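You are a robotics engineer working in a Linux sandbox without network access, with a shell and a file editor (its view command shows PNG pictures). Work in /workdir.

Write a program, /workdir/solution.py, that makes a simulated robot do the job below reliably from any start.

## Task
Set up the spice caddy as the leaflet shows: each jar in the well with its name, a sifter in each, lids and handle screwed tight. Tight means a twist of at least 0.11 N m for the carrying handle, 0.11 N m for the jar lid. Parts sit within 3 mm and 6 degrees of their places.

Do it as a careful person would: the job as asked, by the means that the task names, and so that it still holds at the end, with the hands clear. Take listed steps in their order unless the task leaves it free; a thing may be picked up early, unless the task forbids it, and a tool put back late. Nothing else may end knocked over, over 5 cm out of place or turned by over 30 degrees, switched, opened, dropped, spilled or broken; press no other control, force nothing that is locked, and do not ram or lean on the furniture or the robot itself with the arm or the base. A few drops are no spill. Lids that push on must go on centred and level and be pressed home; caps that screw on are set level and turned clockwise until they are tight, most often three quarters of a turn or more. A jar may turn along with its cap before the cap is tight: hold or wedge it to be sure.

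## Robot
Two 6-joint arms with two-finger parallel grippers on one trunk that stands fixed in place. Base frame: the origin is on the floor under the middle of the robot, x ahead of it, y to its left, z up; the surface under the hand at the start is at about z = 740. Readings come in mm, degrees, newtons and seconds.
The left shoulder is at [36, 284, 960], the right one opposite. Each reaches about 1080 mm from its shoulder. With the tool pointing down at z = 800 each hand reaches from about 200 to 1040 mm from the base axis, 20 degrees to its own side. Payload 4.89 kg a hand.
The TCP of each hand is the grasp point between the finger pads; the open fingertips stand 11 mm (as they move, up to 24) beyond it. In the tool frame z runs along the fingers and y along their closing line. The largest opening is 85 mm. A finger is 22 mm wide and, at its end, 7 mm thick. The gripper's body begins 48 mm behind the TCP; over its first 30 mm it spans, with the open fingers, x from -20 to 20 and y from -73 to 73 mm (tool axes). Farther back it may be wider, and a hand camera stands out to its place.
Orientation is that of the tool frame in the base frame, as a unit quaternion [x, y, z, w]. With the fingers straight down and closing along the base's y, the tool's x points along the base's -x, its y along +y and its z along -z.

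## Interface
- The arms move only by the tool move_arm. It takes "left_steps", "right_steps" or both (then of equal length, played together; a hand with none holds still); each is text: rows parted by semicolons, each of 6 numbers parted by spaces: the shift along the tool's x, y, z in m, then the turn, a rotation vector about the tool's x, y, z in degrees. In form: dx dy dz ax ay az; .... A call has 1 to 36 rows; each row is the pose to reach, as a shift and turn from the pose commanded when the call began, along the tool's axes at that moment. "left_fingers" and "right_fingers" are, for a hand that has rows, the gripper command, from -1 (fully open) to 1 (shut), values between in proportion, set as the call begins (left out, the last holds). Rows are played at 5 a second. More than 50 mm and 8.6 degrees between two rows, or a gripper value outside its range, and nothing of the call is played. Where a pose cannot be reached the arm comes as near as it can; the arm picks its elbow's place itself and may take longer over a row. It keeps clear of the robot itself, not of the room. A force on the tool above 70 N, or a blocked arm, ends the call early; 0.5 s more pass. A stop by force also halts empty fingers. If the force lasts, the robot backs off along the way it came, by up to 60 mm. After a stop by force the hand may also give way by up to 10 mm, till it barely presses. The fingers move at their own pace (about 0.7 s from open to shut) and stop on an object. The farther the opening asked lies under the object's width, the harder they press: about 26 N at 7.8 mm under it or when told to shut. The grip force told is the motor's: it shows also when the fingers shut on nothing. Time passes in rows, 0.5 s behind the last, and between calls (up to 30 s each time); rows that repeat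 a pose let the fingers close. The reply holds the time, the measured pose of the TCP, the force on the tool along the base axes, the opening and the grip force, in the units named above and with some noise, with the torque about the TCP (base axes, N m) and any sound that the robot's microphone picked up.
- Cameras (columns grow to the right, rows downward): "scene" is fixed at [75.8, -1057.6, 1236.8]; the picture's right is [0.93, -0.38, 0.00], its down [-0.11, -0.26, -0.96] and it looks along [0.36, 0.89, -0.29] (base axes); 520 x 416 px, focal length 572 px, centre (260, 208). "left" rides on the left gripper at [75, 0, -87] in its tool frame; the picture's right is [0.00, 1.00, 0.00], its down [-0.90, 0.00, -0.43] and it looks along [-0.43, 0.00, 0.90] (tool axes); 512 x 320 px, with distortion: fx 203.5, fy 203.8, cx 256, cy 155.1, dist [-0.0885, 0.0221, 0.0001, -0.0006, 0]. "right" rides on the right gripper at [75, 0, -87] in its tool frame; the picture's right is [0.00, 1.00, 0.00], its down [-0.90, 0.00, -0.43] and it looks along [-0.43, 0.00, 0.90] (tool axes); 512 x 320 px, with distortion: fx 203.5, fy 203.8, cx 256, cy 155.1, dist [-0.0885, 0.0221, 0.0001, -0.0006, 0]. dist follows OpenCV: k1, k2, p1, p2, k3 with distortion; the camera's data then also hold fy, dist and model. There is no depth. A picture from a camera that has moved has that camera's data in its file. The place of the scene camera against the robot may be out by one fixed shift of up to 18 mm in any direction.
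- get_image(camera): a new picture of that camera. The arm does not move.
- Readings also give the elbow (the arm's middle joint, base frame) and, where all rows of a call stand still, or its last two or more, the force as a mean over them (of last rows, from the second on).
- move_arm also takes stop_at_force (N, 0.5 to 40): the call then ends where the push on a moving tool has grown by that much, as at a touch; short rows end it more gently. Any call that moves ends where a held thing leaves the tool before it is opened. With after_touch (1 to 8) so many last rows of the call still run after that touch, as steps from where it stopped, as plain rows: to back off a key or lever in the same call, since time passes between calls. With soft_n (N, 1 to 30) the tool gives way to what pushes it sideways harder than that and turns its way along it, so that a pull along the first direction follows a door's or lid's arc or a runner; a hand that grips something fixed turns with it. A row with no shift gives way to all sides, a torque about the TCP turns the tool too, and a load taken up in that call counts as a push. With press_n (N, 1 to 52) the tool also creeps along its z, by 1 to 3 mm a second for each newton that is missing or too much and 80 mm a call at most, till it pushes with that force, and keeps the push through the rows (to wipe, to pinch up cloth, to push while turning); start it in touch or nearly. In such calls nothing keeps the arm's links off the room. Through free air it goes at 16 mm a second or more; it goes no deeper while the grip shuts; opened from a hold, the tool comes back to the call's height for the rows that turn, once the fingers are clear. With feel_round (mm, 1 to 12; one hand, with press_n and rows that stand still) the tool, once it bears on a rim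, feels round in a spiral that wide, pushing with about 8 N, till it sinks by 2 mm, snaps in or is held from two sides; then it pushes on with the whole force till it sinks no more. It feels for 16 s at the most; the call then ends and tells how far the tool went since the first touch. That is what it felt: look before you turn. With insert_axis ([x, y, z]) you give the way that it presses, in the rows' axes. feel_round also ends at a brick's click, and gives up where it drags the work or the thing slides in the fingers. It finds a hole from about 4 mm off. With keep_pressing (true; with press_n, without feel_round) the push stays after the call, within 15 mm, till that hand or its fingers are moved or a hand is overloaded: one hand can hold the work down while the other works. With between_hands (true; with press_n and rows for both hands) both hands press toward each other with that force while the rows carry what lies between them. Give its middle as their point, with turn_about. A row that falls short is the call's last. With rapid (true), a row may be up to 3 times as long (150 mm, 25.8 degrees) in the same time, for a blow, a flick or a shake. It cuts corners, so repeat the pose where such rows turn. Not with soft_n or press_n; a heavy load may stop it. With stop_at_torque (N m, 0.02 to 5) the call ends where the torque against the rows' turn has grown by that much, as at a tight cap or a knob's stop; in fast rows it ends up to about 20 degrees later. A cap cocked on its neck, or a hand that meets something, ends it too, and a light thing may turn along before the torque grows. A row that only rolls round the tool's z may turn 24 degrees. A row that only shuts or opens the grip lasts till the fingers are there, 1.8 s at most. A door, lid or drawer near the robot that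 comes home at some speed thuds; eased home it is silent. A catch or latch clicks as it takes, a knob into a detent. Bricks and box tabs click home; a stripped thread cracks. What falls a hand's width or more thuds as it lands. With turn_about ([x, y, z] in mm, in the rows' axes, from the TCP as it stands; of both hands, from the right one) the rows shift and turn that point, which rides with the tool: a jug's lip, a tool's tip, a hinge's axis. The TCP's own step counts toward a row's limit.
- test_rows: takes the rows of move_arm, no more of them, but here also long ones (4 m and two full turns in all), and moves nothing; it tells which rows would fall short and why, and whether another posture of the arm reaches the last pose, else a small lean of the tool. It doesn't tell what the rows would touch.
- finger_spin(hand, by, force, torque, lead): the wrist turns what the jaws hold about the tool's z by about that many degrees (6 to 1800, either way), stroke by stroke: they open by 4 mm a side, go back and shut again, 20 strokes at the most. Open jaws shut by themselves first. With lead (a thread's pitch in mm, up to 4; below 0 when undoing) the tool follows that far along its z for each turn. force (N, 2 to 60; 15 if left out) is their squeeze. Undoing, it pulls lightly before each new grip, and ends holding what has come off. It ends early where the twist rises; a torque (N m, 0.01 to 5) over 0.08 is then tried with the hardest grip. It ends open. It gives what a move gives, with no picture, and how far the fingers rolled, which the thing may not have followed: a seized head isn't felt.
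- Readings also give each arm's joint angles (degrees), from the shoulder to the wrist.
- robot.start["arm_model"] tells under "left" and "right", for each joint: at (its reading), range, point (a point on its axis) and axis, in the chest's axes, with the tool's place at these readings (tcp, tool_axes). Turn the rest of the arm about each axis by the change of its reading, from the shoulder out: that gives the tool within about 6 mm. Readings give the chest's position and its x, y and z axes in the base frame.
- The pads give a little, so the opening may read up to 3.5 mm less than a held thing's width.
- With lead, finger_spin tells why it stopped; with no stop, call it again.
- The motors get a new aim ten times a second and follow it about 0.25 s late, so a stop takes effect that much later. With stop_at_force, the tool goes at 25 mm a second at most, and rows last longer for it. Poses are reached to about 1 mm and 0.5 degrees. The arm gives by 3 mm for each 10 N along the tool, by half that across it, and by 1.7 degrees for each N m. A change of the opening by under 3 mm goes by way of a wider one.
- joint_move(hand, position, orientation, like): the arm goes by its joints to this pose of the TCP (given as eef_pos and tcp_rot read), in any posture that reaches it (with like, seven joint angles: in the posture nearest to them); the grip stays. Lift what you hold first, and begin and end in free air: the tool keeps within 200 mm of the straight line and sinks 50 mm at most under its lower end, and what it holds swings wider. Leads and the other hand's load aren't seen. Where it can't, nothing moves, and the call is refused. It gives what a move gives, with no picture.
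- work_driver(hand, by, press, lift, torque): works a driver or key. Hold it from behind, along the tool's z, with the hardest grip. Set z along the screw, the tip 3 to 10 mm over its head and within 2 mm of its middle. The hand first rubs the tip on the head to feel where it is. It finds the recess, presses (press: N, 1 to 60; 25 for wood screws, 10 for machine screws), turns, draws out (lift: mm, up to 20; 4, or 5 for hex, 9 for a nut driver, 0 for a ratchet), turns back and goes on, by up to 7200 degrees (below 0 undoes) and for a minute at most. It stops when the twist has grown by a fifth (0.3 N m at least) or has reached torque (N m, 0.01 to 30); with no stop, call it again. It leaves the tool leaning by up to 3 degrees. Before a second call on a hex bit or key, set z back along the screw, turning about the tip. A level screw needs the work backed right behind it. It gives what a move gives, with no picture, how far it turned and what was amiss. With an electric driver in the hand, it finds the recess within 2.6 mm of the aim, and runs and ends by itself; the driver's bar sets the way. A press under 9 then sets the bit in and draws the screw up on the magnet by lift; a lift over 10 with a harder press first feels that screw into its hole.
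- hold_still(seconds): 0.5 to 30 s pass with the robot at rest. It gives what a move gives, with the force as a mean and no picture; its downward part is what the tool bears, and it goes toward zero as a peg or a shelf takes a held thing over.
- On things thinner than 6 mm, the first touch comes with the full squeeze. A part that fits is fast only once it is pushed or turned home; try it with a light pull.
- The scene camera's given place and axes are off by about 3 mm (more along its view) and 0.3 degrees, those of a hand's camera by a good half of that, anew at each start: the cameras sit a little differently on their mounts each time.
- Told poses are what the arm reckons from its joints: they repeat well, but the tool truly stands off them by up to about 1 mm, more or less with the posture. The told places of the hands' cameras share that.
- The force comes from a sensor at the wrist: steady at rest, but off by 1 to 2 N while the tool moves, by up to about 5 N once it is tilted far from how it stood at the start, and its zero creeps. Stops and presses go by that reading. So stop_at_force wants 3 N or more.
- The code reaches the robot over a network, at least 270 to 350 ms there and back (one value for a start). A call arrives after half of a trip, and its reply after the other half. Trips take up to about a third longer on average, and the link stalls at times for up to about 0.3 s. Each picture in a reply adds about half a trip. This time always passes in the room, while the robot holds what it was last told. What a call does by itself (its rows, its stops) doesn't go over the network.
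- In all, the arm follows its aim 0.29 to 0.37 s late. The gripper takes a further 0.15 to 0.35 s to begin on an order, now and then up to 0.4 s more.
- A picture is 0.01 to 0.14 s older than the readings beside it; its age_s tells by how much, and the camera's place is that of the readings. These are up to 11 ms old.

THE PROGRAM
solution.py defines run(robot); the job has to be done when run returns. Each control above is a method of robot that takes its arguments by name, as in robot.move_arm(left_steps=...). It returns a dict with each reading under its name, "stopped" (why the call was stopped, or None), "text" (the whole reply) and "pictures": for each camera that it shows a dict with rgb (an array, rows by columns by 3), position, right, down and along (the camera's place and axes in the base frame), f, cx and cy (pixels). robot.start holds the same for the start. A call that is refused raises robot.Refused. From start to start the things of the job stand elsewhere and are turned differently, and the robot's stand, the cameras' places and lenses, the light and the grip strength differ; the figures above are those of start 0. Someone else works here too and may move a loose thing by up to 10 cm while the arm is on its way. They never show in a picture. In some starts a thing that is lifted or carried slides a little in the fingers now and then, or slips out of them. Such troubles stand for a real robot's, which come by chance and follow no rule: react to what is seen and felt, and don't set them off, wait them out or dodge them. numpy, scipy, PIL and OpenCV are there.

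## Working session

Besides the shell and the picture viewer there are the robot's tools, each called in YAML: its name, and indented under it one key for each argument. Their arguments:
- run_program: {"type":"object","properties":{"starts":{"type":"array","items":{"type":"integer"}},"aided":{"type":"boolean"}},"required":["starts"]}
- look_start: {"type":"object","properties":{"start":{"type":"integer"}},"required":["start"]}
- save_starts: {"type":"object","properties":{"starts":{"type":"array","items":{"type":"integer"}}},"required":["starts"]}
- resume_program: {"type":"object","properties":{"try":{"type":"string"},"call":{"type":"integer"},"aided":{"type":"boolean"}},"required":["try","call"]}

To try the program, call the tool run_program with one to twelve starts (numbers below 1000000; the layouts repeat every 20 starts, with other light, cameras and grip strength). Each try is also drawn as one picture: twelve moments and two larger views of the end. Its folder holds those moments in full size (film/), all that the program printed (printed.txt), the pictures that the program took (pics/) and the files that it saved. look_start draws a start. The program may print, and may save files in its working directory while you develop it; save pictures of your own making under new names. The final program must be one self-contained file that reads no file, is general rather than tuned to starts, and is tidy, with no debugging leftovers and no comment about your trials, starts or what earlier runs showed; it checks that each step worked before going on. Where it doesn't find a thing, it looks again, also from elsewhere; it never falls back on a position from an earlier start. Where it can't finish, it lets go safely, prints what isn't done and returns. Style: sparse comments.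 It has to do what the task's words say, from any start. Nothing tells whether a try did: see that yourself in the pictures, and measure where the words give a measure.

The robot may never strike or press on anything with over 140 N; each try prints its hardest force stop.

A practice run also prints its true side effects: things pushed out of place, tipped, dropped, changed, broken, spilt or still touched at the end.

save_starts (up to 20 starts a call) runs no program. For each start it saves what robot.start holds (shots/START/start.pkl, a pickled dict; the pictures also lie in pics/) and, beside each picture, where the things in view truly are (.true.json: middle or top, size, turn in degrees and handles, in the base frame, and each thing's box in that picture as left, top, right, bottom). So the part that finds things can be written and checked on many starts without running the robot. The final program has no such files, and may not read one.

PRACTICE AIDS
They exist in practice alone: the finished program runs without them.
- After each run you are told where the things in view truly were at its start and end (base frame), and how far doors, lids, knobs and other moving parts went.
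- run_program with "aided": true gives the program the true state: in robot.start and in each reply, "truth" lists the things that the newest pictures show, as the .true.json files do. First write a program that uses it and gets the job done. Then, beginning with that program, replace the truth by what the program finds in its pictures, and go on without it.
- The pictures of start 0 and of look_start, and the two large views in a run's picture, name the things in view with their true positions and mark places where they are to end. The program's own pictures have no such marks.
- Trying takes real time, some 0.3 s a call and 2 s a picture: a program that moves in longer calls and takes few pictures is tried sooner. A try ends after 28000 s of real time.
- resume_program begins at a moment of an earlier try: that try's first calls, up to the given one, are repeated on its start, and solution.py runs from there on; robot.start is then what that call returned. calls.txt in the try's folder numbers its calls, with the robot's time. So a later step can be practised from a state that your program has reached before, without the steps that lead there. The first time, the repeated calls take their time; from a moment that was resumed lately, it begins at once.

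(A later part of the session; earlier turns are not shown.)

```bash
cd /workdir/dev; cat p3_world.py
```

```text
from p2_views import *  #D


# ---------------------------------------------------------------- finding things

class Problem(Exception):
    """A step did not work."""


class Thing:
    def __init__(self, kind, shape, spice=None):
        self.kind, self.shape, self.spice = kind, shape, spice
        self.name = f"{spice} {kind}" if spice else kind
        self.top = shape.skin[:, 2].max()
        self.radius = max(solid.half[0] for solid in shape.hull)
        self.pose = None
        self.seat = None
        self.failures = 0
        self.turned, self.tight = 0.0, False

    @property
    def centre(self):
        return self.pose[:3, 3]

    @property
    def axis(self):
        return self.pose[:3, 2]

    @property
    def tilt(self):
        return angle_between(self.axis, UP)

    def hull(self):
        return [solid.placed(self.pose) for solid in self.shape.hull]


class Assembly:
    """The caddy with the parts that sit in it, as one shape."""

    def __init__(self, caddy, parts):
        self.members = [(caddy.shape, np.eye(4))] + [(part.shape, part.seat) for part in parts if part.seat is not None]

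    def outline(self, eye):
        found = []
        for shape, seat in self.members:
            edges = shape.outline(apply(inverse(seat), eye))
            edges = (edges.reshape(-1, 3) @ seat[:3, :3].T).reshape(edges.shape) + np.r_[seat[:3, 3], np.zeros(6)]
            others = [solid.placed(place) for other, place in self.members if other is not shape for solid in other.hull]
            found.append(edges[~hidden(others, eye, edges[:, :3], 0.7)])
        return np.vstack(found)


class Plan:
    """The work area as seen from above, made from several views."""

    CELL = 4.0
    XS, YS = np.arange(150, 1250, CELL), np.arange(-850, 900, CELL)

    @classmethod
    def total(cls, views, layers, height):
        points = grid(cls.XS, cls.YS, [height]).reshape(len(cls.XS), -1, 3)
        return sum(sample(layer, view.project(points), cv2.BORDER_CONSTANT) for view, layer in zip(views, layers))

    @classmethod
    def match(cls, plan, half_x, half_y, rim, angles):
        """The rectangle that stands out most from its rim: x, y, angle and contrast."""
        reach = np.ceil((np.hypot(half_x, half_y) + rim) / cls.CELL)
        steps = np.arange(-reach, reach + 1) * cls.CELL
        found = []
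        for angle in angles:
            over = (np.abs(grid(steps, steps) @ turn(UP * angle)[:2, :2]) - (half_x, half_y)).max(1)
            inner, outer = (over < 0) & (over > -2 * rim), (over > 0) & (over < rim)
            kernel = (inner / inner.sum() - outer / outer.sum()).reshape(len(steps), -1)
            _, contrast, _, (j, i) = cv2.minMaxLoc(cv2.filter2D(plan, -1, kernel, borderType=cv2.BORDER_CONSTANT))
            found.append((cls.XS[i], cls.YS[j], angle, contrast))
        return max(found, key=lambda entry: entry[3])


def layer(value, known):
    return np.dstack([value * known, known]).astype(np.float32)


def mean_of(total, doubt=0.05):
    return total[..., 0] / (total[..., 1] + doubt)


def share(view, colours):
    return sum(view.colours[name].astype(np.float32) for name in set(colours)) / 255


class World:
    def __init__(self):
        self.board = Thing("board", board_shape())
        self.caddy = Thing("caddy", caddy_shape())
        self.handle = Thing("handle", HandleShape())
        self.jars = [Thing("jar", jar_shape(spice), spice) for spice in WELLS]
        self.sifters = [Thing("sifter", sifter_shape()) for _ in WELLS]
        self.lids = [Thing("lid", lid_shape()) for _ in WELLS]
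        self.parts = [*self.jars, self.handle, *self.sifters, *self.lids]
        self.limits, self.walls, self.leaflet = None, [], []

    def known(self, but=()):
        return [thing for thing in (self.caddy, *self.parts) if thing.pose is not None and thing not in but]

    def hulls(self, but=()):
        return [solid for thing in self.known(but) for solid in thing.hull()]

    def stack_at(self, x):
        """The parts that sit at a place along the caddy."""
        return [part for part in self.parts if part.seat is not None and abs(part.seat[0, 3] - x) < 20]

    def past_board(self, points):
        """How far points lie outside the board's outline."""
        return (np.abs(apply(inverse(self.board.pose), points)[..., :2]) - self.board.shape.hull[0].half[:2]).max(-1)

    def ground(self, points):
        return np.where(self.past_board(points) < 0, BOARD_Z, TABLE_Z)

    def set_caddy(self, pose):
        self.caddy.pose = pose
        for part in self.parts:
            if part.seat is not None:
                part.pose = pose @ part.seat

    def find_furniture(self, views):
        wood = mean_of(Plan.total(views, [layer(share(v, ["wood"]) - 0.5, v.free()) for v in views], TABLE_Z))
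        across = np.cumsum(wood[(Plan.XS > 520) & (Plan.XS < 780)].mean(0))
        right, left = Plan.YS[across.argmin()], Plan.YS[across.argmax()]
        sides = np.abs(np.abs(Plan.YS - (left + right) / 2) - 0.35 * (left - right)) < 100
        back = Plan.XS[np.cumsum(wood[:, sides].mean(1) + 0.2 * (wood[:, sides] != 0).mean(1)).argmax()]
        if not 1000 < left - right < 1400:
            raise Problem("the table's edges were not found")
        self.limits = np.array([[back - 800, right], [back, left]])
        self.walls = [box((-500, 2000), (left, 2000), (0, 2000)), box((back, 2000), (-2000, 2000), (0, 2000)),
                      box((-500, 2000), (-2000, right), (0, TABLE_Z)), box((-500, back - 800), (-2000, 2000), (0, TABLE_Z))]
        inside = (Plan.XS[:, None] < back) & (Plan.XS[:, None] > back - 400) & (Plan.YS > right) & (Plan.YS < left)
        x, y, angle, contrast = Plan.match(-wood * inside, 95, 210, 16, range(-20, 21))
        self.leaflet = []
        if contrast > 0.3:
            stand = pose_of((x, y, TABLE_Z), turn(UP * angle)) @ pose_of((-95, 0, 0))
            self.leaflet = [box((0, 30), (-212, 212), (0, 308)).placed(stand @ pose_of(rotation=turn((0, 30, 0)))),
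                            box((50, 195), (-212, 212), (0, 90)).placed(stand),
                            box((110, 195), (-212, 212), (0, 200)).placed(stand)]

    def masks(self, view):
        """The pixels that the hand leaves free, and those of them that have the table behind them."""
        if view.masks is None:
            free = view.free()
            view.masks = free, free & ~view.cover(self.walls) & ~view.cover(self.leaflet, 6)
        return view.masks

    def find_board(self, views):
        layers = [layer(np.clip(v.wood[1] - colour_features(v.image)[1] - 0.02, -0.08, 0.08),
                        share(v, ["wood"]) * self.masks(v)[1]) for v in views]
        x, y, angle, contrast = Plan.match(mean_of(Plan.total(views, layers, BOARD_Z), 0.5), 140, 360, 24, range(-30, 31))
        if contrast < 0.02:
            raise Problem("the board was not found")
        self.board.pose = fit(self.board.shape, pose_of((x, y, BOARD_Z), turn(UP * angle)), views, FLAT)[0]

    def find_caddy(self, views):
        colours = (*self.caddy.shape.colours, "pale")
        plan = mean_of(Plan.total(views, [layer(share(v, colours), self.masks(v)[1]) for v in views], BOARD_Z + 25), 0.3)
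        x, y, angle, contrast = Plan.match(plan, 164, 42, 24, range(0, 180, 2))

        def labels_match(pose):
            return sum(sample(view.colours[LABELS[spice]], view.project(apply(pose, grid([place], [-34, -31, -28], [0])))[None],
                              cv2.BORDER_CONSTANT).mean() for view in views for spice, place in WELLS.items())

        rough = max((pose_of((x, y, BOARD_Z + 33), turn(UP * (angle + flip))) for flip in (0, 180)), key=labels_match)
        starts = [pose_of(rough[:3, 3], turn((0, lean, 0)) @ rough[:3, :3]) for lean in (0, -3)]
        pose, agree, count = max((fit(Assembly(self.caddy, self.parts), start, views, (9, 9, 5, 2, 2, 5), spreads=WIDE)
                                  for start in starts), key=second)
        note('find_caddy', pose[:3, 3], '%.2f' % agree, count)  #D
        if agree < 0.35 or count < 200:
            return False
        self.set_caddy(pose)
        return True

    def track_caddy(self, view):
        """Fits the caddy anew near its known place; it may have slid or rocked."""
        shape = Assembly(self.caddy, self.parts)
        loose = [solid for part in self.known(but=[self.caddy]) if part.seat is None for solid in part.hull()]
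        pose, agree, count = max((fit(shape, self.caddy.pose, [view], freedom, loose, spreads=spreads) for freedom, spreads
                                  in (((2, 2, 1, 0.1, 0.1, 1), NARROW), ((5, 5, 3, 1, 1, 3), WIDE))), key=second)
        note('track_caddy', pose[:3, 3] - self.caddy.centre, turn_vector(pose[:3, :3] @ self.caddy.pose[:3, :3].T), '%.2f' % agree, count)  #D
        if agree < 0.36 or count < 60:
            return False
        self.set_caddy(pose)
        return True

    def evidence(self, thing, view, colours):
        """Per pixel: the vote for the thing, and the votes for and against it together."""
        alike = set(colours).union(*(LOOKALIKES.get(name, ()) for name in colours))
        others = self.known(but=[thing])
        confusing = [solid.placed(other.pose) for other in others for solid in other.shape.solids if solid.colour in alike]
        if "dark" in alike:
            confusing += [solid for other in others if other.kind in ("jar", "handle") for solid in other.hull()[1:]]
        matches = share(view, colours)
        free, on_table = self.masks(view)
        votes = matches * (~view.cover(confusing) & (on_table if "dark" in alike else free))
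        against = (1 - matches) * (~view.cover(self.hulls(but=[thing]), 0) & free)
        return np.dstack([votes, votes + against])

    def rests(self, thing, place):
        """The orientations in which a thing may come to rest at a place, in groups."""
        def spun(lean, span, step, groups):
            return np.split(np.array([turn(UP * angle) @ turn((0, lean, 0)) for angle in range(0, span, step)]), groups)

        if thing.kind == "jar":
            return spun(0, 90, 15, 2) + spun(90, 360, 10, 4)
        if thing.kind == "handle":
            return [[np.eye(3)]] + spun(87, 360, 3, 1)
        groups = [[np.eye(3)]] + spun(90, 180 if thing.kind == "lid" else 360, 15, 1)
        if abs(self.past_board(place) - 8) < thing.radius:
            out = unit(np.array([self.past_board(place + step) - self.past_board(place) for step in np.eye(3)]))
            groups += [[turn(np.cross(UP, out) * lean)] for lean in (18, 36)]
        return groups

    def settled(self, thing, rotation, places):
        """The places, lowered until the thing touches the ground."""
        skin = thing.shape.skin @ rotation.T
        if not 0.5 < abs(rotation[2, 2]) < 0.99:
            return places + UP * (self.ground(places) - skin[:, 2].min() - places[:, 2])[:, None]
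        points = places[:, None] + skin[skin[:, 2] < skin[:, 2].min() + 12][::2]
        return places + UP * (self.ground(points) - points[..., 2]).max(1, keepdims=True)

    def seeds(self, thing, votes, near, reach):
        heights = {"jar": (765, 800), "handle": (762, 880), "lid": (760,), "sifter": (756,)}[thing.kind]
        sets = list(zip(*votes.values()))[:2 if thing.kind == "jar" else 1]
        plans = [np.mean([mean_of(Plan.total(votes, layers, z), 0.4) for layers in sets], 0) for z in heights]
        plan = np.max([cv2.GaussianBlur(plan, (0, 0), 2.5) for plan in plans], 0)
        peaks = np.argwhere((plan == cv2.dilate(plan, np.ones((11, 11)))) & (plan > 0.15))
        peaks = sorted(peaks, key=lambda peak: -plan[tuple(peak)])
        places = [np.array([Plan.XS[i], Plan.YS[j], 0]) for i, j in peaks]
        return [place for place in places if (near is None or np.linalg.norm((place - near)[:2]) < reach)
                and all(solid.distance(place[None] + UP * TABLE_Z)[0] > 5 for solid in self.walls + self.leaflet)]

    def votes(self, thing, views):
        return {view: [self.evidence(thing, view, colours) for colours in PROBES[thing.name]] for view in views}

    def search(self, thing, views, near=None, reach=0, tries=2):
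        """Poses on the table that may be the thing's, with their scores, the best first."""
        votes, found = self.votes(thing, views), []
        for seed in self.seeds(thing, votes, near, reach)[:tries]:
            spot = seed + UP * (BOARD_Z + 20)
            closest = sorted(views, key=lambda v: np.linalg.norm(v.eye - spot) + 300 * (not v.shows(spot[None])[0]))
            found.append(self.examine(thing, seed, {view: votes[view] for view in closest[:5]}))
        return sorted(found, key=lambda result: -result[0])

    def search_aloft(self, thing, views, near):
        """The score and pose of a thing that may lean on others or lie on them, at any angle."""
        votes, others = self.votes(thing, views), self.hulls(but=[thing])
        steps = np.arange(-140, 141, 5.0)
        space = grid(near[0] + steps, near[1] + steps, np.arange(TABLE_Z + 5, TABLE_Z + 200, 5))
        density = mean_of(sum(sample(layers[0], view.project(space.reshape(len(steps), -1, 3)), cv2.BORDER_CONSTANT)
                              for view, layers in votes.items()), 0.6) ** 3
        peak = space[gaussian_filter(density.reshape(len(steps), len(steps), -1), thing.radius / 10, mode="constant").argmax()]
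        mark, options = next(iter(PROBES[thing.name].values())).mean(0), []
        for rotation in orientations(*{"jar": (25, 30), "handle": (9, 90)}.get(thing.kind, (20, 90))):
            place = peak - rotation @ mark
            for step in (3,) if thing.kind == "handle" else (8, 3):
                places = place + step * grid(*[(-1, 0, 1)] * 3)
                scores = self.colour_scores(thing, rotation, places, votes).mean(0)
                place = places[scores.argmax()]
            if self.has_room(thing, pose_of(place, rotation), 12):
                options.append((scores.max(), pose_of(place, rotation)))
        fits = [fit(thing.shape, pose, views, (6, 6, 6, 12, 12, 12), others, spreads=WIDE)[0]
                for _, pose in sorted(options, key=first)[-25:]]
        return max((self.judge(thing, pose, votes) for pose in fits), key=first, default=(0.0, None))

    def has_room(self, thing, pose, overlap):
        """Whether a thing could lie so without reaching into the ground or into something else."""
        skin = apply(pose, thing.shape.skin)
        solids = self.hulls(but=[thing, self.caddy]) + self.leaflet + [CADDY_FLOOR.placed(self.caddy.pose)]
        return (skin[:, 2] - self.ground(skin)).min() > -overlap - 6 and all(
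            solid.distance(np.vstack([skin, pose[:3, 3]])).min() > -overlap for solid in solids)

    @staticmethod
    def colour_scores(thing, rotation, places, votes):
        probes = list(PROBES[thing.name].values())[:1 if thing.kind == "handle" and rotation[2, 2] > 0.9 else 2]
        return np.array([mean_of(sum(sample(layers[i], view.project(places[:, None] + points @ rotation.T),
                                            cv2.BORDER_CONSTANT).mean(1) for view, layers in votes.items()), 0.1)
                         for i, points in enumerate(probes)])

    def judge(self, thing, pose, votes):
        """Refines a pose and scores it by its colours and edges."""
        pose, agree, count = self.refine(thing, pose, list(votes))
        main, *partial = self.colour_scores(thing, pose[:3, :3], pose[None, :3, 3], votes)[:, 0]
        colour = main * np.prod([0.3 + 0.7 * np.tanh(6 * part) for part in partial])
        if VERBOSE: print('    ', thing.name, pose[:3, 3], pose[:3, 2], '%.2f %.2f' % (colour, agree), count)  #D
        return colour * (agree - 0.17) * count / (count + 10) * self.has_room(thing, pose, 8), pose

    def examine(self, thing, seed, votes):
        """The score and pose of the best way for a thing to rest near a place."""
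        def best_place(rotation, middle, step):
            places = self.settled(thing, rotation, middle + step * grid(range(-2, 3), range(-2, 3), [0]))
            scores = self.colour_scores(thing, rotation, places, votes).mean(0)
            return scores.max(), rotation, places[scores.argmax()]

        options, mark = [], next(iter(PROBES[thing.name].values())).mean(0)
        for group in self.rests(thing, seed):
            rough = sorted((best_place(r, seed - r @ mark, thing.radius / 3.5) for r in group), key=first)
            options.append(max((best_place(r, best_place(r, place, 4)[2], 1.5) for _, r, place in rough[-3:]), key=first))
        options = sorted(options, key=first)[-3:]
        return max((self.judge(thing, pose_of(place, rotation), votes) for score, rotation, place in options
                    if score > options[-1][0] - 0.15), key=first)

    def refine(self, thing, pose, views):
        skin = apply(pose, thing.shape.skin)
        low = skin[skin[:, 2] < max(skin[:, 2].min(), BOARD_Z) + 4]
        leans = self.past_board(low).min() < 2 and self.past_board(pose[:3, 3]) > -3
        return fit(thing.shape, pose, views, LEANING if leans else FLAT, self.hulls(but=[thing]) + self.leaflet[:1],
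                   spreads=(4, 3, 3, 2, 1.5, 1.2, 1, 1))

    def track(self, thing, views):
        """Fits a loose thing anew at its known place, or finds it nearby. Tells whether it was seen."""
        score, pose = self.judge(thing, thing.pose, self.votes(thing, views))
        note('track', thing.name, pose[:3, 3] - thing.centre, '%.2f' % score)  #D
        if score < (FAINT if np.linalg.norm(pose[:3, 3] - thing.centre) < 3 else SURE):
            score, pose = max([(score, pose)] + self.search(thing, views, thing.centre, 160, 3), key=first)
            note('  search', thing.name, pose[:3, 3] - thing.centre, '%.2f' % score)  #D
            if score < LIKELY:
                return False
        thing.pose = pose
        return True

    def forget_moved(self, view):
        """Forgets the places of loose things where the view shows bare wood instead."""
        for thing in self.known(but=[self.caddy]):
            points = apply(thing.pose, next(iter(PROBES[thing.name].values())))
            if thing.seat is None and view.shows(points).all() and np.linalg.norm(thing.centre - view.eye) < 450:
                if np.percentile(sample(view.colours["wood"], view.project((points + points.mean(0)) / 2)[None]), 20) > 200:
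                    if self.refine(thing, thing.pose, [view])[1] < 0.3:
                        note('forget', thing.name, thing.centre)  #D
                        thing.pose = None

    def find_parts(self, views, but=()):
        """Looks for every loose part whose place is not known."""
        for group in [[part] for part in (*self.jars, self.handle)] + [self.sifters + self.lids]:
            missing = [part for part in group if part.pose is None and part not in but]
            found = [(score, name, pose) for name, part in {part.name: part for part in missing}.items()
                     for score, pose in self.search(part, views, tries=len(missing) + 2)]
            for score, name, pose in sorted(found, key=lambda entry: -entry[0]):
                if VERBOSE: print('  cand', name, pose[:3, 3], '%.2f' % score)  #D
                takers = [part for part in missing if part.name == name and part.pose is None]
                apart = all(solid.distance(pose[None, :3, 3])[0] > 3 for solid in self.hulls(but=[self.caddy]))
                if apart: LOG.append((name, score, pose))  #D
                if takers and score > LIKELY and apart:
                    takers[0].pose = pose


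def probes(*solids):
    return np.vstack([solid.surface(max(solid.half[0], 10)) for solid in solids])


VERBOSE = False; LOG = []  #D
CADDY_FLOOR = box((-162, 162), (-40, 40), (-70, -24))
FAINT, LIKELY, SURE = 0.05, 0.1, 0.2
FLAT = (5, 5, 0.1, 0.02, 0.02, 10)
LEANING = (5, 5, 1, 5, 5, 10)
WIDE = (6, 6, 5, 4, 3, 3, 2, 2, 1.5, 1.2, 1, 1)
LOOKALIKES = {"bamboo": ("pale", "yellow"), "pale": ("bamboo",), "yellow": ("bamboo",), "dark": ("white",), "white": ("dark",)}
NEUTRAL = ("dark", "white")
# Points within each part, by the colours that a line of sight to them meets. Later sets show only in part.
PROBES = {
    "lid": {NEUTRAL: probes(cylinder(20.5, -11, 11))},
    "sifter": {NEUTRAL: probes(cylinder(15.5, 0, 6.5))},
    "handle": {("bamboo", "pale"): probes(cylinder(14, 49, 71)), NEUTRAL: probes(cylinder(3, -72, 30))},
    **{f"{spice} jar": {(LABELS[spice], CONTENTS[spice], *LOOKALIKES.get(CONTENTS[spice], ())):
                        probes(box((-19, 19), (-19, 19), (-46, 25))),
                        (LABELS[spice], *LOOKALIKES.get(LABELS[spice], ())): probes(box((-21, 21), (-21, 21), (-10, 12)))} for spice in WELLS},
}
```

```bash
cd /workdir/dev; sed -n 276,415p p5_job.py
```

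```text
        if agree > 0.25:
            hand.grip = inverse(view.tool) @ pose
        return agree > 0.25

    # ------------------------------------------------------------ putting down

    def release(self, hand, spare=12):
        part, hand.held = hand.held, None
        part.pose = hand.pose @ hand.grip
        hand.set_fingers(2 * part.radius + spare)

    def free_place(self, hand, tilt):
        """A pose with that tilt in which the held part can be put on the table, and taken up again."""
        world, part, surroundings = self.world, hand.held, self.surroundings(hand)
        spots = grid(np.arange(420, 860, 20), np.arange(world.limits[0, 1] + 150, world.limits[1, 1] - 200, 20), [BOARD_Z + 15])
        room = np.min([solid.distance(spots) for solid in surroundings[1]], 0)
        cost = np.linalg.norm((spots - hand.pose[:3, 3])[:, :2], axis=1) - 5 * np.minimum(room, 95)
        usable = (room > 55) & (np.abs(world.past_board(spots) - 10) > 55)
        swing = np.degrees(np.arctan2(hand.grip[0, 2], -hand.grip[2, 2]))
        rotation = DOWN @ turn((0, swing - np.copysign(tilt, swing), 0)) @ hand.grip[:3, :3]
        load, options = apply(hand.grip, part.shape.skin), []
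        for spot in spots[usable][np.argsort(cost[usable])][:240:3]:
            for spin in (turn(UP * angle) for angle in range(0, 360, 20)):
                place = pose_of(world.settled(part, spin @ rotation, spot[None])[0], spin @ rotation)
                goal = place @ inverse(hand.grip)
                if goal[2, 2] < -0.4 and hand.reaches(goal) and hand.reaches(shifted(backed(goal, 70), UP * 100)):
                    clear = self.clearance(hand, shifted(goal, UP * 8), [2 * part.radius + 24], surroundings, load)
                    again = [0] if clear < 8 or not tilt else map(first, self.grip_options(hand, part, place))
                    if clear >= 8 and min(again, default=np.inf) < 15:
                        options.append((mismatch(goal, hand.pose) / 20 - min(clear, 25), place))
            if len(options) > 8:
                break
        return min(options, key=first)[1] if options else None

    def put_aside(self, hand):
        """Stands the held part upright on a free spot; if the grip does not allow that, lays it on its side."""
        part = hand.held
        hand.move(hand.pose, settle=1)
        self.measure_grip(hand, self.look(hand))
        places = (self.free_place(hand, tilt) for tilt in (0, 80 if part.kind == "sifter" else 90))
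        place = next((place for place in places if place is not None), None)
        if place is None:
            raise Problem(f"there is no free spot for the {part.name}")
        self.travel(hand, shifted(place @ inverse(hand.grip), UP * 30))
        self.measure_grip(hand, self.look(hand))
        goal = place @ inverse(hand.grip)
        hand.move(shifted(goal, UP * 16))
        left = hand.feel(shifted(goal, UP * -5), 4.0, 2.5)
        note('put_aside', part.name, place[:3, 3], place[:3, 2], 'left %.1f' % left)  #D
        self.release(hand, 24)
        part.pose = place
        hand.move(backed(hand.pose, 70), step=25)

    @staticmethod
    def seat_for(part, jar):
        if part.kind == "handle":
            return pose_of(UP * SET_HEIGHT["handle"])
        return pose_of((WELLS[jar.spice], 0, SET_HEIGHT[part.kind]))

    def plan_place(self, hand, seat):
        """The seat, turned so that the hand is clear there and its camera sees the caddy."""
        world, part = self.world, hand.held
        surroundings, options = self.surroundings(hand, world.stack_at(seat[0, 3])), []
        for angle in range(0, 360, 90 if part.kind == "jar" else 10):
            spun = seat @ pose_of(rotation=turn(UP * angle))
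            goal = world.caddy.pose @ spun @ inverse(hand.grip)
            if hand.reaches(goal) and hand.reaches(backed(goal, 60)):
                clear = min(self.clearance(hand, backed(goal, d), [2 * part.radius + 12], surroundings)
                            for d in (12 * (part.kind == "jar"), 20, 40, 70))
                towards_camera = goal[:3, 0] @ world.caddy.pose[:3, :3]
                blind = abs(towards_camera[0]) + 2 * max(-towards_camera[0] * np.sign(seat[0, 3]), 0)
                options.append((abs(hand.roll_of(goal)) / 40 + 6 * blind - 3 * min(clear, 12), clear, spun))
        if not options or min(options, key=first)[1] < 1:
            raise Problem(f"the place of the {part.name} cannot be reached")
        note('plan_place', part.name, 'clear %.1f' % min(options, key=first)[1])  #D
        return min(options, key=first)[2]

    def find_caddy_again(self, hand):
        if not self.world.find_caddy(self.look_about(hand, self.world.caddy.centre)):
            self.find([self.world.caddy])
            self.engage(hand)

    def hover(self, hand, plan, opening=None):
        """Brings the hand to a pose that is planned from the caddy's, and measures the caddy from there."""
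        world = self.world
        for _ in range(4):
            goal, before = plan(), world.caddy.pose
            self.travel(hand, goal, opening)
            view = self.look(hand)
            if not world.track_caddy(view):
                self.find_caddy_again(hand)
            elif mismatch(world.caddy.pose, before) < 12:
                self.compare(world.caddy, world.caddy.pose, 'hover')  #D
                return view
        raise Problem("the caddy could not be measured")

    def sits(self, part, seat, view):
        """Whether the view shows a part at its seat."""
        caddy = self.world.caddy
        expected = caddy.pose @ seat
        if part.kind == "sifter":
            pose, agree = fit_holes(expected, view)
        else:
            others = self.world.hulls(but=self.world.stack_at(seat[0, 3]))
            pose, agree, _ = fit(part.shape, expected, [view], (1, 1, 1.5, 0.3, 0.3, 1), others, caddy.pose[:3, :3])
        d = inverse(caddy.pose) @ pose  #D
        note('seated', part.name, d[:3, 3] - seat[:3, 3], turn_vector(d[:3, :3] @ seat[:3, :3].T), '%.2f' % agree)  #D
        self.compare(part, pose, 'seated')  #D
        return agree > 0.3 and np.linalg.norm((pose - expected)[:3, 3]) < 4

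    def aim_at_sifter(self, seat, view):
        """Shifts a lid's seat to the sifter as it is seen, since a jar has play in its well."""
        world = self.world
        sifter = next(part for part in world.stack_at(seat[0, 3]) if part.kind == "sifter")
        pose, darkness = fit_holes(sifter.pose, view)
        note('aim', pose[:3, 3] - sifter.centre, '%.2f' % darkness)  #D
        self.compare(sifter, pose, 'aim')  #D
        if darkness < 0.17:
            sifter.seat = sifter.pose = None
            raise Problem("a jar has lost its sifter")
        return shifted(seat, (pose[:3, 3] - sifter.centre) @ world.caddy.pose[:3, :3])

    def touch_down(self, hand, aim, seat):
        """Lowers the held part until it touches. Returns how far it stays over its seat."""
        world, resting = self.world, self.world.caddy.pose
        short = hand.feel(shifted(aim, -6 * world.caddy.axis), 4.0, 3.0) - 6
        # A caddy that rests on the board's edge tips under the touch.
        if short < SLACK[hand.held.kind] and world.caddy.tilt > 1.2 and world.track_caddy(hand.look()):
            note('rocked', '%.1f' % short, '%.1f' % ((resting - world.caddy.pose) @ seat)[2, 3])  #D
            short += max(((resting - world.caddy.pose) @ seat)[2, 3] - 1, 0)
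            world.set_caddy(resting)
        return short

    def lower_into(self, hand, seat):
        """Tries the likeliest spots for the held part, one after another. Tells whether it went in."""
        kind, axis = hand.held.kind, self.world.caddy.axis
        goal, above = self.world.caddy.pose @ seat @ inverse(hand.grip), axis * (WAY_IN[kind] + 6)
        offsets = grid(np.arange(-4.4, 3.5, 0.2), np.arange(-2.6, 2.7, 0.2), [0])
        belief = (1 + np.square((offsets[:, :2] - AIM_OFFSET) / AIM_SPREAD).sum(1) / 4) ** -3
        apart = np.linalg.norm(offsets[:, None] - offsets, axis=2)
```

```bash
cd /workdir/dev; cat p4_arm.py; cat p2_views.py
```

```text
from p3_world import *  #D


# ---------------------------------------------------------------- arms

ROLL_LIMIT = 168.0
REACH = 805.0


@functools.lru_cache(None)
def gripper_skin(width):
    solids = gripper_solids(width) + [box((40, 100), (-23, 23), (-118, -80))]
    return np.vstack([solid.surface(7 if solid.pose[2, 3] > -25 else 14) for solid in solids])


def gap_to(solids, points, radii=0.0):
    """The least distance of points, or of balls about them, from the solids."""
    middle = points.mean(0)
    size = (np.linalg.norm(points - middle, axis=1) + radii).max()
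    near = [solid for solid in solids if solid.distance(middle[None])[0] < size + 60]
    return min([(solid.distance(points) - radii).min() for solid in near] + [60.0])


class Hand:
    def __init__(self, robot, name):
        self.robot, self.name, self.side = robot, name, 1 if name == "left" else -1
        self.reply = robot.start
        self.base = np.add(robot.start["chest position"], robot.start["arm_model"][name]["point"][0])
        self.offset = np.zeros(3)
        self.pose = self.measured()
        self.camera = ()
        self.held, self.grip = None, None

    def reading(self, name):
        return np.asarray(self.reply[f"{self.name}_{name}"], float)

    @property
    def width(self):
        return float(np.clip(self.reading("grip_width"), 0, 85))

    def measured(self):
        return pose_of(self.reading("eef_pos") + self.offset, Rotation.from_quat(self.reading("tcp_rot")).as_matrix())

    def wrist(self, position, pointing):
        """The wrist's middle, the normal of the arm's plane and the axis of the last joint but one."""
        middle = position - 242 * pointing
        out = middle - self.base
        normal = heading(90 + bearing(out) + self.side * np.degrees(np.arcsin(134 / max(np.hypot(*out[:2]), 135))))
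        return middle, normal, unit(np.cross(pointing, normal))

    def roll_of(self, pose):
        """The last joint's angle, counterclockwise as seen from behind the tool."""
        axis = self.wrist(pose[:3, 3], pose[:3, 2])[2]
        return np.degrees(np.arctan2(-pose[:3, 1] @ axis, -pose[:3, 0] @ axis))

    def posed(self, position, pointing, roll):
        x = -turn(-pointing * roll) @ self.wrist(position, pointing)[2]
        return pose_of(position, np.stack([x, np.cross(pointing, x), pointing], 1))

    def stretch(self, pose):
        middle, normal, axis = self.wrist(pose[:3, 3], pose[:3, 2])
        return middle - 100 * axis + 134 * self.side * normal - self.base

    @staticmethod
    def upper_arm(stretch):
        along = np.clip((425 ** 2 - 392 ** 2 + stretch @ stretch) / (2 * np.linalg.norm(stretch)), 0, 425)
        return unit(stretch) * along + unit(UP - unit(stretch) * unit(stretch)[2]) * np.sqrt(425 ** 2 - along ** 2)

    def reaches(self, pose):
        stretch, normal = self.stretch(pose), self.wrist(pose[:3, 3], pose[:3, 2])[1]
        outward, forearm = np.cross(normal, UP), stretch - self.upper_arm(stretch)
        bend = np.arctan2(pose[:3, 2] @ outward, -pose[2, 2]) - np.arctan2(forearm @ outward, -forearm[2])
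        return (200 < np.linalg.norm(stretch) < REACH and stretch @ outward > 100 and np.degrees(bend) < 70
                and abs(self.roll_of(pose)) <= ROLL_LIMIT and abs(pose[:3, 2] @ normal) < 0.88)

    def eased(self, pose):
        """The pose, leaning outward if it is too far away."""
        position, pointing = pose[:3, 3], pose[:3, 2]
        normal = self.wrist(position, pointing)[1]
        leaning = (self.posed(position, turn(-normal * lean) @ pointing, self.roll_of(pose)) for lean in range(0, 40, 3))
        return next((each for each in leaning if np.linalg.norm(self.stretch(each)) < REACH), pose)

    def links(self, pose):
        """Balls that hold the wrist and the forearm: middles and radii."""
        middle, _, axis = self.wrist(pose[:3, 3], pose[:3, 2])
        stretch = self.stretch(pose)
        joints = [middle + 60 * pose[:3, 2], middle, middle - 100 * axis, self.base + stretch,
                  self.base + self.upper_arm(stretch)]
        between = np.vstack([np.linspace(a, b, count)[:-1] for a, b, count in zip(joints, joints[1:], (2, 4, 4, 10))])
        return np.vstack([between, joints[1:]]), np.r_[np.full(len(between), 46.0), 66, 66, 66, 80]

    def skin(self, pose, width):
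        return apply(pose, gripper_skin(round(width)))

    def solids(self, pose):
        balls = [Solid(pose_of(middle), (radius,) * 3, True) for middle, radius in zip(*self.links(pose))]
        parts = gripper_solids(round(self.width)) + [box((40, 100), (-23, 23), (-118, -80))]
        return balls + [solid.placed(pose) for solid in parts]

    def call(self, rows, opening=None, **options):
        """Plays rows of shifts and turns. Tells whether they were stopped."""
        options[f"{self.name}_steps"] = self.text(rows)
        if opening is not None:
            options[f"{self.name}_fingers"] = float(np.clip(1 - opening / 42.5, -1, 1))
        self.reply = self.robot.move_arm(**options)
        DEBUG['clock'] = self.reply['clock']  #D
        extra = [l for l in self.reply['text'].split('\n') if not l.startswith(('clock', 'chest', 'left_', 'right_')) and 'joints allow' not in l]  #D
        if extra or len(options) > 1: note('   ', self.name, [k for k in options if 'steps' not in k], self.reading('eef_pos'), 'F', self.reading('wrist_force'), 'Tz %.3f' % self.reading('wrist_torque')[2], 'w', self.width, self.reading('grasp_force'), extra)  #D
        return bool(self.reply["stopped"]) or "out of reach" in self.reply["text"]

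    @staticmethod
    def text(rows):
        return "; ".join(" ".join(f"{value:.6f}" for value in np.r_[row[:3] / 1000, row[3:]]) for row in rows)

    def line_to(self, start, goal, step=45.0):
        """Poses along a straight line, with the last joint kept inside its range."""
        ends = [np.r_[pose[:3, 3], pose[:3, 2], self.roll_of(pose)] for pose in (start, goal)]
        for count in itertools.count(max(int(np.ceil(np.linalg.norm(ends[1][:3] - ends[0][:3]) / step)), 1)):
            poses = [self.posed(p[:3], unit(p[3:6]), p[6]) for p in np.linspace(*ends, count + 1)]
            if all(np.trace(a[:3, :3].T @ b[:3, :3]) > 1 + 2 * np.cos(np.radians(8.3)) for a, b in zip(poses, poses[1:])):
                return poses[1:]

    def rows_to(self, poses):
        """Rows for as many of the poses as one call takes."""
        steps = [inverse(self.pose) @ pose for pose in poses[:36]]
        rows = (np.r_[step[:3, 3], turn_vector(step)] for step in steps)
        return list(itertools.takewhile(lambda row: np.linalg.norm(row[3:]) < 165, rows))

    def check_held(self):
        if self.held and self.width < 2 * self.held.radius - 8:
            name, self.held = self.held.name, None
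            raise Problem(f"the {name} slipped out of the fingers")

    def move(self, *goals, opening=None, settle=0, step=45.0):
        poses = [pose for a, b in zip((self.pose, *goals), goals) for pose in self.line_to(a, b, step)]
        poses += poses[-1:] * settle
        while poses:
            rows = self.rows_to(poses)
            stopped = self.call(rows, opening)
            self.pose = self.measured() if stopped else poses[len(rows) - 1]
            poses, opening = poses[len(rows):], None
            self.check_held()
            if stopped:
                raise Problem(f"the {self.name} arm was stopped ({self.reply['stopped'] or 'out of reach'})")

    def feel(self, goal, force=5.0, step=5.0):
        """Goes straight to the goal or until it touches. Returns the way that is left."""
        start = self.pose
        poses = self.line_to(start, goal, max(step, np.linalg.norm(goal[:3, 3] - start[:3, 3]) / 35))
        left = 0.0
        way = unit(goal[:3, 3] - start[:3, 3])
        if self.call(self.rows_to(poses), stop_at_force=force):
            left = max((goal[:3, 3] - self.measured()[:3, 3]) @ way, 0.01)
        self.pose = shifted(goal, -left * way)
        self.check_held()
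        return left

    def roll(self, angle, step=23.0, pitch=0.0, **options):
        """Rolls clockwise about the tool's axis. Returns the angle made and whether it was stopped."""
        count = int(np.ceil(abs(angle) / step))
        rows = np.linspace(0, 1, count + 1)[1:, None] * (0, 0, pitch * angle / 360, 0, 0, angle)
        stopped = self.call(rows, **options)
        if stopped:
            angle = self.roll_of(self.pose) - self.roll_of(self.measured())
        self.pose = self.pose @ pose_of(UP * pitch * angle / 360, turn(UP * angle))
        return angle, stopped

    def set_fingers(self, opening):
        self.call(np.zeros((1, 6)), opening)

    def close_on(self, part, opening):
        self.set_fingers(0)
        if not -4.5 < self.width - 2 * part.radius < 2.5:
            self.set_fingers(opening)
            raise Problem(f"the {part.name} was not gripped squarely")

    def picture(self):
        reply = self.robot.get_image(camera=self.name)
        DEBUG['truth'] = reply.get('truth')  #D
        DEBUG['shots'].append(dict(reply['pictures'][self.name], hand=self.name, width=self.width, truth=reply.get('truth'), tag='', held=self.held and self.held.name, grip=self.grip))  #D
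        note('pic', len(DEBUG['shots']) - 1, self.name)  #D
        return reply["pictures"][self.name]

    def view_of(self, picture):
        view = View(picture, self.width, *self.camera)
        if self.held:
            view.blockers += [solid.placed(view.tool @ self.grip) for solid in self.held.shape.hull]
        return view

    def look(self):
        """Takes a picture at rest, whose camera place also tells the hand's pose."""
        view = self.view_of(self.picture())
        self.pose, self.offset = view.tool, view.tool[:3, 3] - self.reading("eef_pos")
        return view
from p1_shapes import *  #D


# ---------------------------------------------------------------- pictures

NOMINAL_MOUNT = pose_of((75, 0, -87), np.stack([[0, 1, 0], [-0.9029, 0, -0.4299], [-0.4299, 0, 0.9029]], 1))

PALM_ROW = 276
NARROW = (3, 3, 2, 2, 1.5, 1.2, 1, 1)
# Name, weight, middle and spread of (warmth, greenness, lightness), in logs, against the table's wood.
COLOURS = (
    ("wood", 1.63, (0.04, 0.01, -0.50), (0.059, 0.043, 0.40)),
    ("wood", 2.46, (-0.01, -0.06, -0.03), (0.050, 0.014, 0.14)),
    ("wood", 1.91, (0.02, 0.02, 0.10), (0.042, 0.015, 0.15)),
    ("bamboo", 0.45, (0.43, 0.24, -0.45), (0.150, 0.080, 0.32)),
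    ("bamboo", 0.29, (0.32, 0.23, 0.21), (0.047, 0.033, 0.17)),
    ("bamboo", 0.26, (0.20, 0.20, 0.46), (0.074, 0.048, 0.11)),
    ("pale", 0.32, (0.15, 0.16, -0.45), (0.129, 0.065, 0.21)),
    ("pale", 0.68, (-0.06, 0.14, 0.41), (0.116, 0.067, 0.20)),
    ("dark", 0.32, (-0.13, -0.04, -1.08), (0.171, 0.055, 0.38)),
    ("dark", 0.68, (-0.34, -0.03, -0.27), (0.059, 0.016, 0.31)),
    ("white", 0.41, (-0.34, 0.01, 0.19), (0.043, 0.018, 0.36)),
    ("white", 0.59, (-0.38, 0.00, 0.76), (0.041, 0.016, 0.10)),
    ("red", 0.61, (0.43, -0.48, -0.57), (0.262, 0.192, 0.43)),
    ("red", 0.39, (0.56, -0.66, 0.06), (0.059, 0.126, 0.10)),
    ("green", 0.71, (-0.10, 0.64, -0.53), (0.130, 0.270, 0.42)),
    ("green", 0.29, (-0.22, 0.95, 0.08), (0.061, 0.094, 0.10)),
    ("blue", 1.00, (-0.95, -0.19, -0.38), (0.200, 0.035, 0.49)),
    ("yellow", 0.49, (1.21, 0.99, -0.75), (0.162, 0.136, 0.21)),
    ("yellow", 0.51, (0.73, 0.72, 0.13), (0.195, 0.125, 0.43)),
)


def colour_features(image):
    red, green, blue = cv2.split(np.log(cv2.GaussianBlur(np.asarray(image, np.float32), (0, 0), 0.7) + 6))
    return np.stack([red - blue, 2 * green - red - blue, (red + green + blue) / 3])


class View:
    """A picture of a hand's camera. The camera's axes are right, down and along."""

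    def __init__(self, picture, width, mount=NOMINAL_MOUNT, wood=None):
        self.image = np.asarray(picture["rgb"], np.float32)
        axes = np.stack([picture[name] for name in ("right", "down", "along")], 1)
        self.tool = pose_of(picture["position"], turn(turn_vector(axes))) @ inverse(NOMINAL_MOUNT)
        self.pose = self.tool @ mount
        self.focal = np.array([picture["f"], picture.get("fy", picture["f"])])
        self.centre = np.array([picture["cx"], picture["cy"]]) - 0.5
        self.distortion = picture.get("dist", np.zeros(5))
        self.wood, self.masks = wood, None
        self.blockers = [solid.placed(self.tool) for solid in gripper_solids(round(width))]

    @property
    def eye(self):
        return self.pose[:3, 3]

    def colours(self):
        """For each colour, how likely each pixel is of it."""
        features, odds = colour_features(self.image), {}
        for name, weight, middle, spread in COLOURS:
            far = sum(((f - float(w + m)) / s) ** 2 for f, w, m, s in zip(features, self.wood, middle, spread))
            odds[name] = odds.get(name, 1e-6) + float(weight / np.prod(spread)) * (1 + far / 12) ** -8
        total = sum(odds.values())
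        return {name: (255 * part / total).astype(np.uint8) for name, part in odds.items()}

    def rays(self):
        """The lines of sight of the picture at half its size."""
        rows, columns = self.image.shape[:2]
        pixels = (grid(np.arange(0.5, rows, 2), np.arange(0.5, columns, 2))[:, ::-1] - self.centre) / self.focal
        flat = cv2.undistortPoints(pixels[:, None].copy(), np.eye(3), np.asarray(self.distortion))[:, 0]
        return (unit(np.column_stack([flat, np.ones(len(flat))])) @ self.pose[:3, :3].T).astype(np.float32)

    def cover(self, solids, grow=2.0):
        """The pixels whose lines of sight meet any of the solids above the table."""
        met = np.zeros(len(self.rays), bool)
        for solid in solids:
            way = solid.pose[:3, 3] - self.eye
            clear = way @ way - np.sum((solid.half + grow) ** 2)
            near = ~met & (self.rays @ way.astype(np.float32) > (np.sqrt(clear) if clear > 0 else -np.inf))
            if near.any():
                rays = self.rays[near]
                ends = self.eye + rays * (self.eye[2] - TABLE_Z + 5) / np.maximum(-rays[:, 2:], 0.05)
                met[near] = solid.entry(self.eye, ends, grow) < 1
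        return met.reshape(len(self.image) // 2, -1).repeat(2, 0).repeat(2, 1)

    def free(self):
        free = ~self.cover(self.blockers)
        free[PALM_ROW:] = False
        return free

    def project(self, points):
        p = (points - self.eye) @ self.pose[:3, :3]
        depth = np.maximum(p[..., 2], 1e-3)
        x, y = np.clip(p[..., 0] / depth, -3, 3), np.clip(p[..., 1] / depth, -3, 3)
        k1, k2, p1, p2 = self.distortion[:4]
        r = x * x + y * y
        gain = 1 + k1 * r + k2 * r * r
        bent = [x * gain + 2 * p1 * x * y + p2 * (r + 2 * x * x), y * gain + p1 * (r + 2 * y * y) + 2 * p2 * x * y]
        return np.stack(bent, -1) * self.focal + self.centre

    def shows(self, points, solids=(), grow=2.0):
        pixels = self.project(points)
        inside = ((pixels > 3) & (pixels < (self.image.shape[1] - 4, PALM_ROW))).all(1)
        inside[inside] = ~hidden([*self.blockers, *solids], self.eye, points[inside], grow)
        return inside


def sample(image, pixels, border=cv2.BORDER_REPLICATE):
    return cv2.remap(image, pixels.astype(np.float32), None, cv2.INTER_LINEAR, borderMode=border)


def visible_edges(shape, pose, view, others):
    edges = shape.outline(apply(inverse(pose), view.eye))
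    return edges[view.shows(apply(pose, edges[:, :3]), others)]


def edge_profiles(view, pose, edges, offsets):
    """The contrast at offsets (pixels) across each edge, and the edges' normals in the picture."""
    points = apply(pose, edges[:, :3])
    pixels = view.project(points)
    tangent = unit(view.project(points + 0.1 * edges[:, 3:6] @ pose[:3, :3].T) - pixels)
    normal = tangent[:, ::-1] * (1, -1)
    lighter = np.sign(((view.project(points + 0.1 * edges[:, 6:] @ pose[:3, :3].T) - pixels) * normal).sum(1))
    places = pixels[:, None] + offsets[:, None] * normal[:, None]
    before, after = (sum(sample(view.image, places + (side * normal + along * tangent)[:, None])
                         for along in (-1, 0, 1)) / 3 for side in (-0.7, 0.7))
    change, level = after - before, (after + before) / 2 + 12
    brightness = (change * unit(level)).sum(2)
    tint = np.linalg.norm(change - brightness[..., None] * unit(level), axis=2)
    contrast = np.hypot(brightness, 2.5 * tint) / np.linalg.norm(level.mean(1), axis=1)[:, None]
    contrast[change[..., 2] * lighter[:, None] < 0] = 0
    return contrast, normal


def match_edges(view, pose, edges, spread):
    """For each edge: its distance (pixels) to the likeliest one in the picture, a weight and the normal."""
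    offsets = np.arange(-np.ceil(2 * spread + 1), np.ceil(2 * spread + 1) + 0.1, 0.5)
    contrast, normal = edge_profiles(view, pose, edges, offsets)
    left, middle, right = contrast[:, :-2], contrast[:, 1:-1], contrast[:, 2:]
    merit = middle * ((middle >= left) & (middle > right)) * np.exp(-0.5 * (offsets[1:-1] / spread) ** 2)
    best = np.arange(len(edges)), merit.argmax(1)
    a, b, c = left[best], middle[best], right[best]
    gap = offsets[best[1] + 1] + 0.25 * np.clip((c - a) / np.maximum(2 * b - a - c, 1e-6), -1, 1)
    return gap, (merit[best] > 0) * b ** 2 / (b ** 2 + 0.15 ** 2), normal


def fit(shape, pose, views, freedom, others=(), axes=np.eye(3), spreads=NARROW):
    """Moves a pose until the shape's edges lie on those of the pictures.

    freedom holds the expected errors of the pose along and about the given axes.
    Returns the pose, the share of edges that agree and the number of edges in sight.
    """
    stiffness = np.diag(1 / np.square(freedom))
    moved, agree = np.zeros(6), np.zeros(0)
    for number, spread in enumerate(spreads):
        if number % 4 == 0:
            seen = [(view, visible_edges(shape, pose, view, others)) for view in views]
            seen = [(view, edges) for view, edges in seen if len(edges) > 3]
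        if not seen:
            return pose, 0.0, 0
        rows = []
        for view, edges in seen:
            gap, weight, normal = match_edges(view, pose, edges, spread)
            points = apply(pose, edges[:, :3])
            slope = ((view.project(points[:, None] + 0.1 * np.eye(3)) - view.project(points)[:, None])
                     * normal[:, None]).sum(2) / 0.1
            across = np.linalg.norm(np.cross(unit(points - view.eye), edges[:, 3:6] @ pose[:3, :3].T), axis=1)
            lever = np.radians(np.cross(points - pose[:3, 3], slope))
            rows.append(np.column_stack([slope @ axes, lever @ axes, gap, weight * across, across]))
        rows = np.vstack(rows)
        slope, gap, weight, step = rows[:, :6], rows[:, 6], rows[:, 7], np.zeros(6)
        for _ in range(4):
            trust = weight / (1 + ((gap - slope @ step) / (0.7 * spread)) ** 2) ** 2
            step = np.linalg.solve(slope.T * trust @ slope + stiffness, slope.T * trust @ gap - stiffness @ moved)
        moved += step
        pose = pose_of(pose[:3, 3] + axes @ step[:3], turn(axes @ step[3:]) @ pose[:3, :3])
        agree = weight * np.exp(-0.5 * ((gap - slope @ step) / 0.8) ** 2)
    return pose, agree.sum() / rows[:, 8].sum(), len(agree)


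def fit_holes(pose, view, reach=5.0):
    """Shifts a sifter in its own plane onto the holes in the picture. Returns the pose and how dark they are."""
    light = np.log(cv2.GaussianBlur(view.image.mean(2), (0, 0), 1.0) + 6)
    dark = cv2.morphologyEx(light, cv2.MORPH_BLACKHAT, np.ones((9, 9))) * view.free()
    steps = np.arange(-reach, reach + 0.1, 0.25)
    shifts, found = grid(steps, steps, [0]), []
    for angle in range(0, 60, 3):
        holes = np.array([7 * UP] + [7 * UP + 9.6 * heading(angle + 60 * i) for i in range(6)])
        values = sample(dark, view.project(apply(pose, shifts[:, None] + holes)), cv2.BORDER_CONSTANT)
        merit = np.sqrt(values).sum(1)
        found.append((merit.max(), shifts[merit.argmax()], holes))
    _, shift, holes = max(found, key=first)
    pose = pose @ pose_of(shift)
    at, between = (sample(dark, view.project(apply(pose, points))[None])[0] for points in (holes, (holes[0] + holes[1:]) / 2))
    return pose, np.median(at) - np.median(between)


def hollowness(pose, view):
    """How much darker a lid's upper end is just inside its rim than on it, along a quarter of the way round."""
    light = np.log(view.image.mean(2) + 10)
    rim, inside = (sample(light, view.project(apply(pose, [circle(radius, 12, count=96)[:, :3] for radius in radii]))).mean(0)
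                   for radii in ((19.7, 20.2, 20.7), (15.5, 16.5, 17.5)))
    return np.sort((rim - inside).reshape(12, -1).mean(1))[-3]


def calibrate(pictures):
    """A camera's pose on its hand, from the open finger pads, and the colour it gives the table."""
    view = View(dict(pictures[0], rgb=np.mean([p["rgb"] for p in pictures], 0)), 85)
    view.pose, view.blockers = NOMINAL_MOUNT, []
    pads = fit(pad_shape(), np.eye(4), [view], (3, 3, 3, 0.2, 0.02, 0.2))[0]
    above_fingers = np.vstack([p["rgb"][:len(p["rgb"]) * 11 // 20] for p in pictures])
    return inverse(pads) @ NOMINAL_MOUNT, np.median(colour_features(above_fingers), (1, 2))
```

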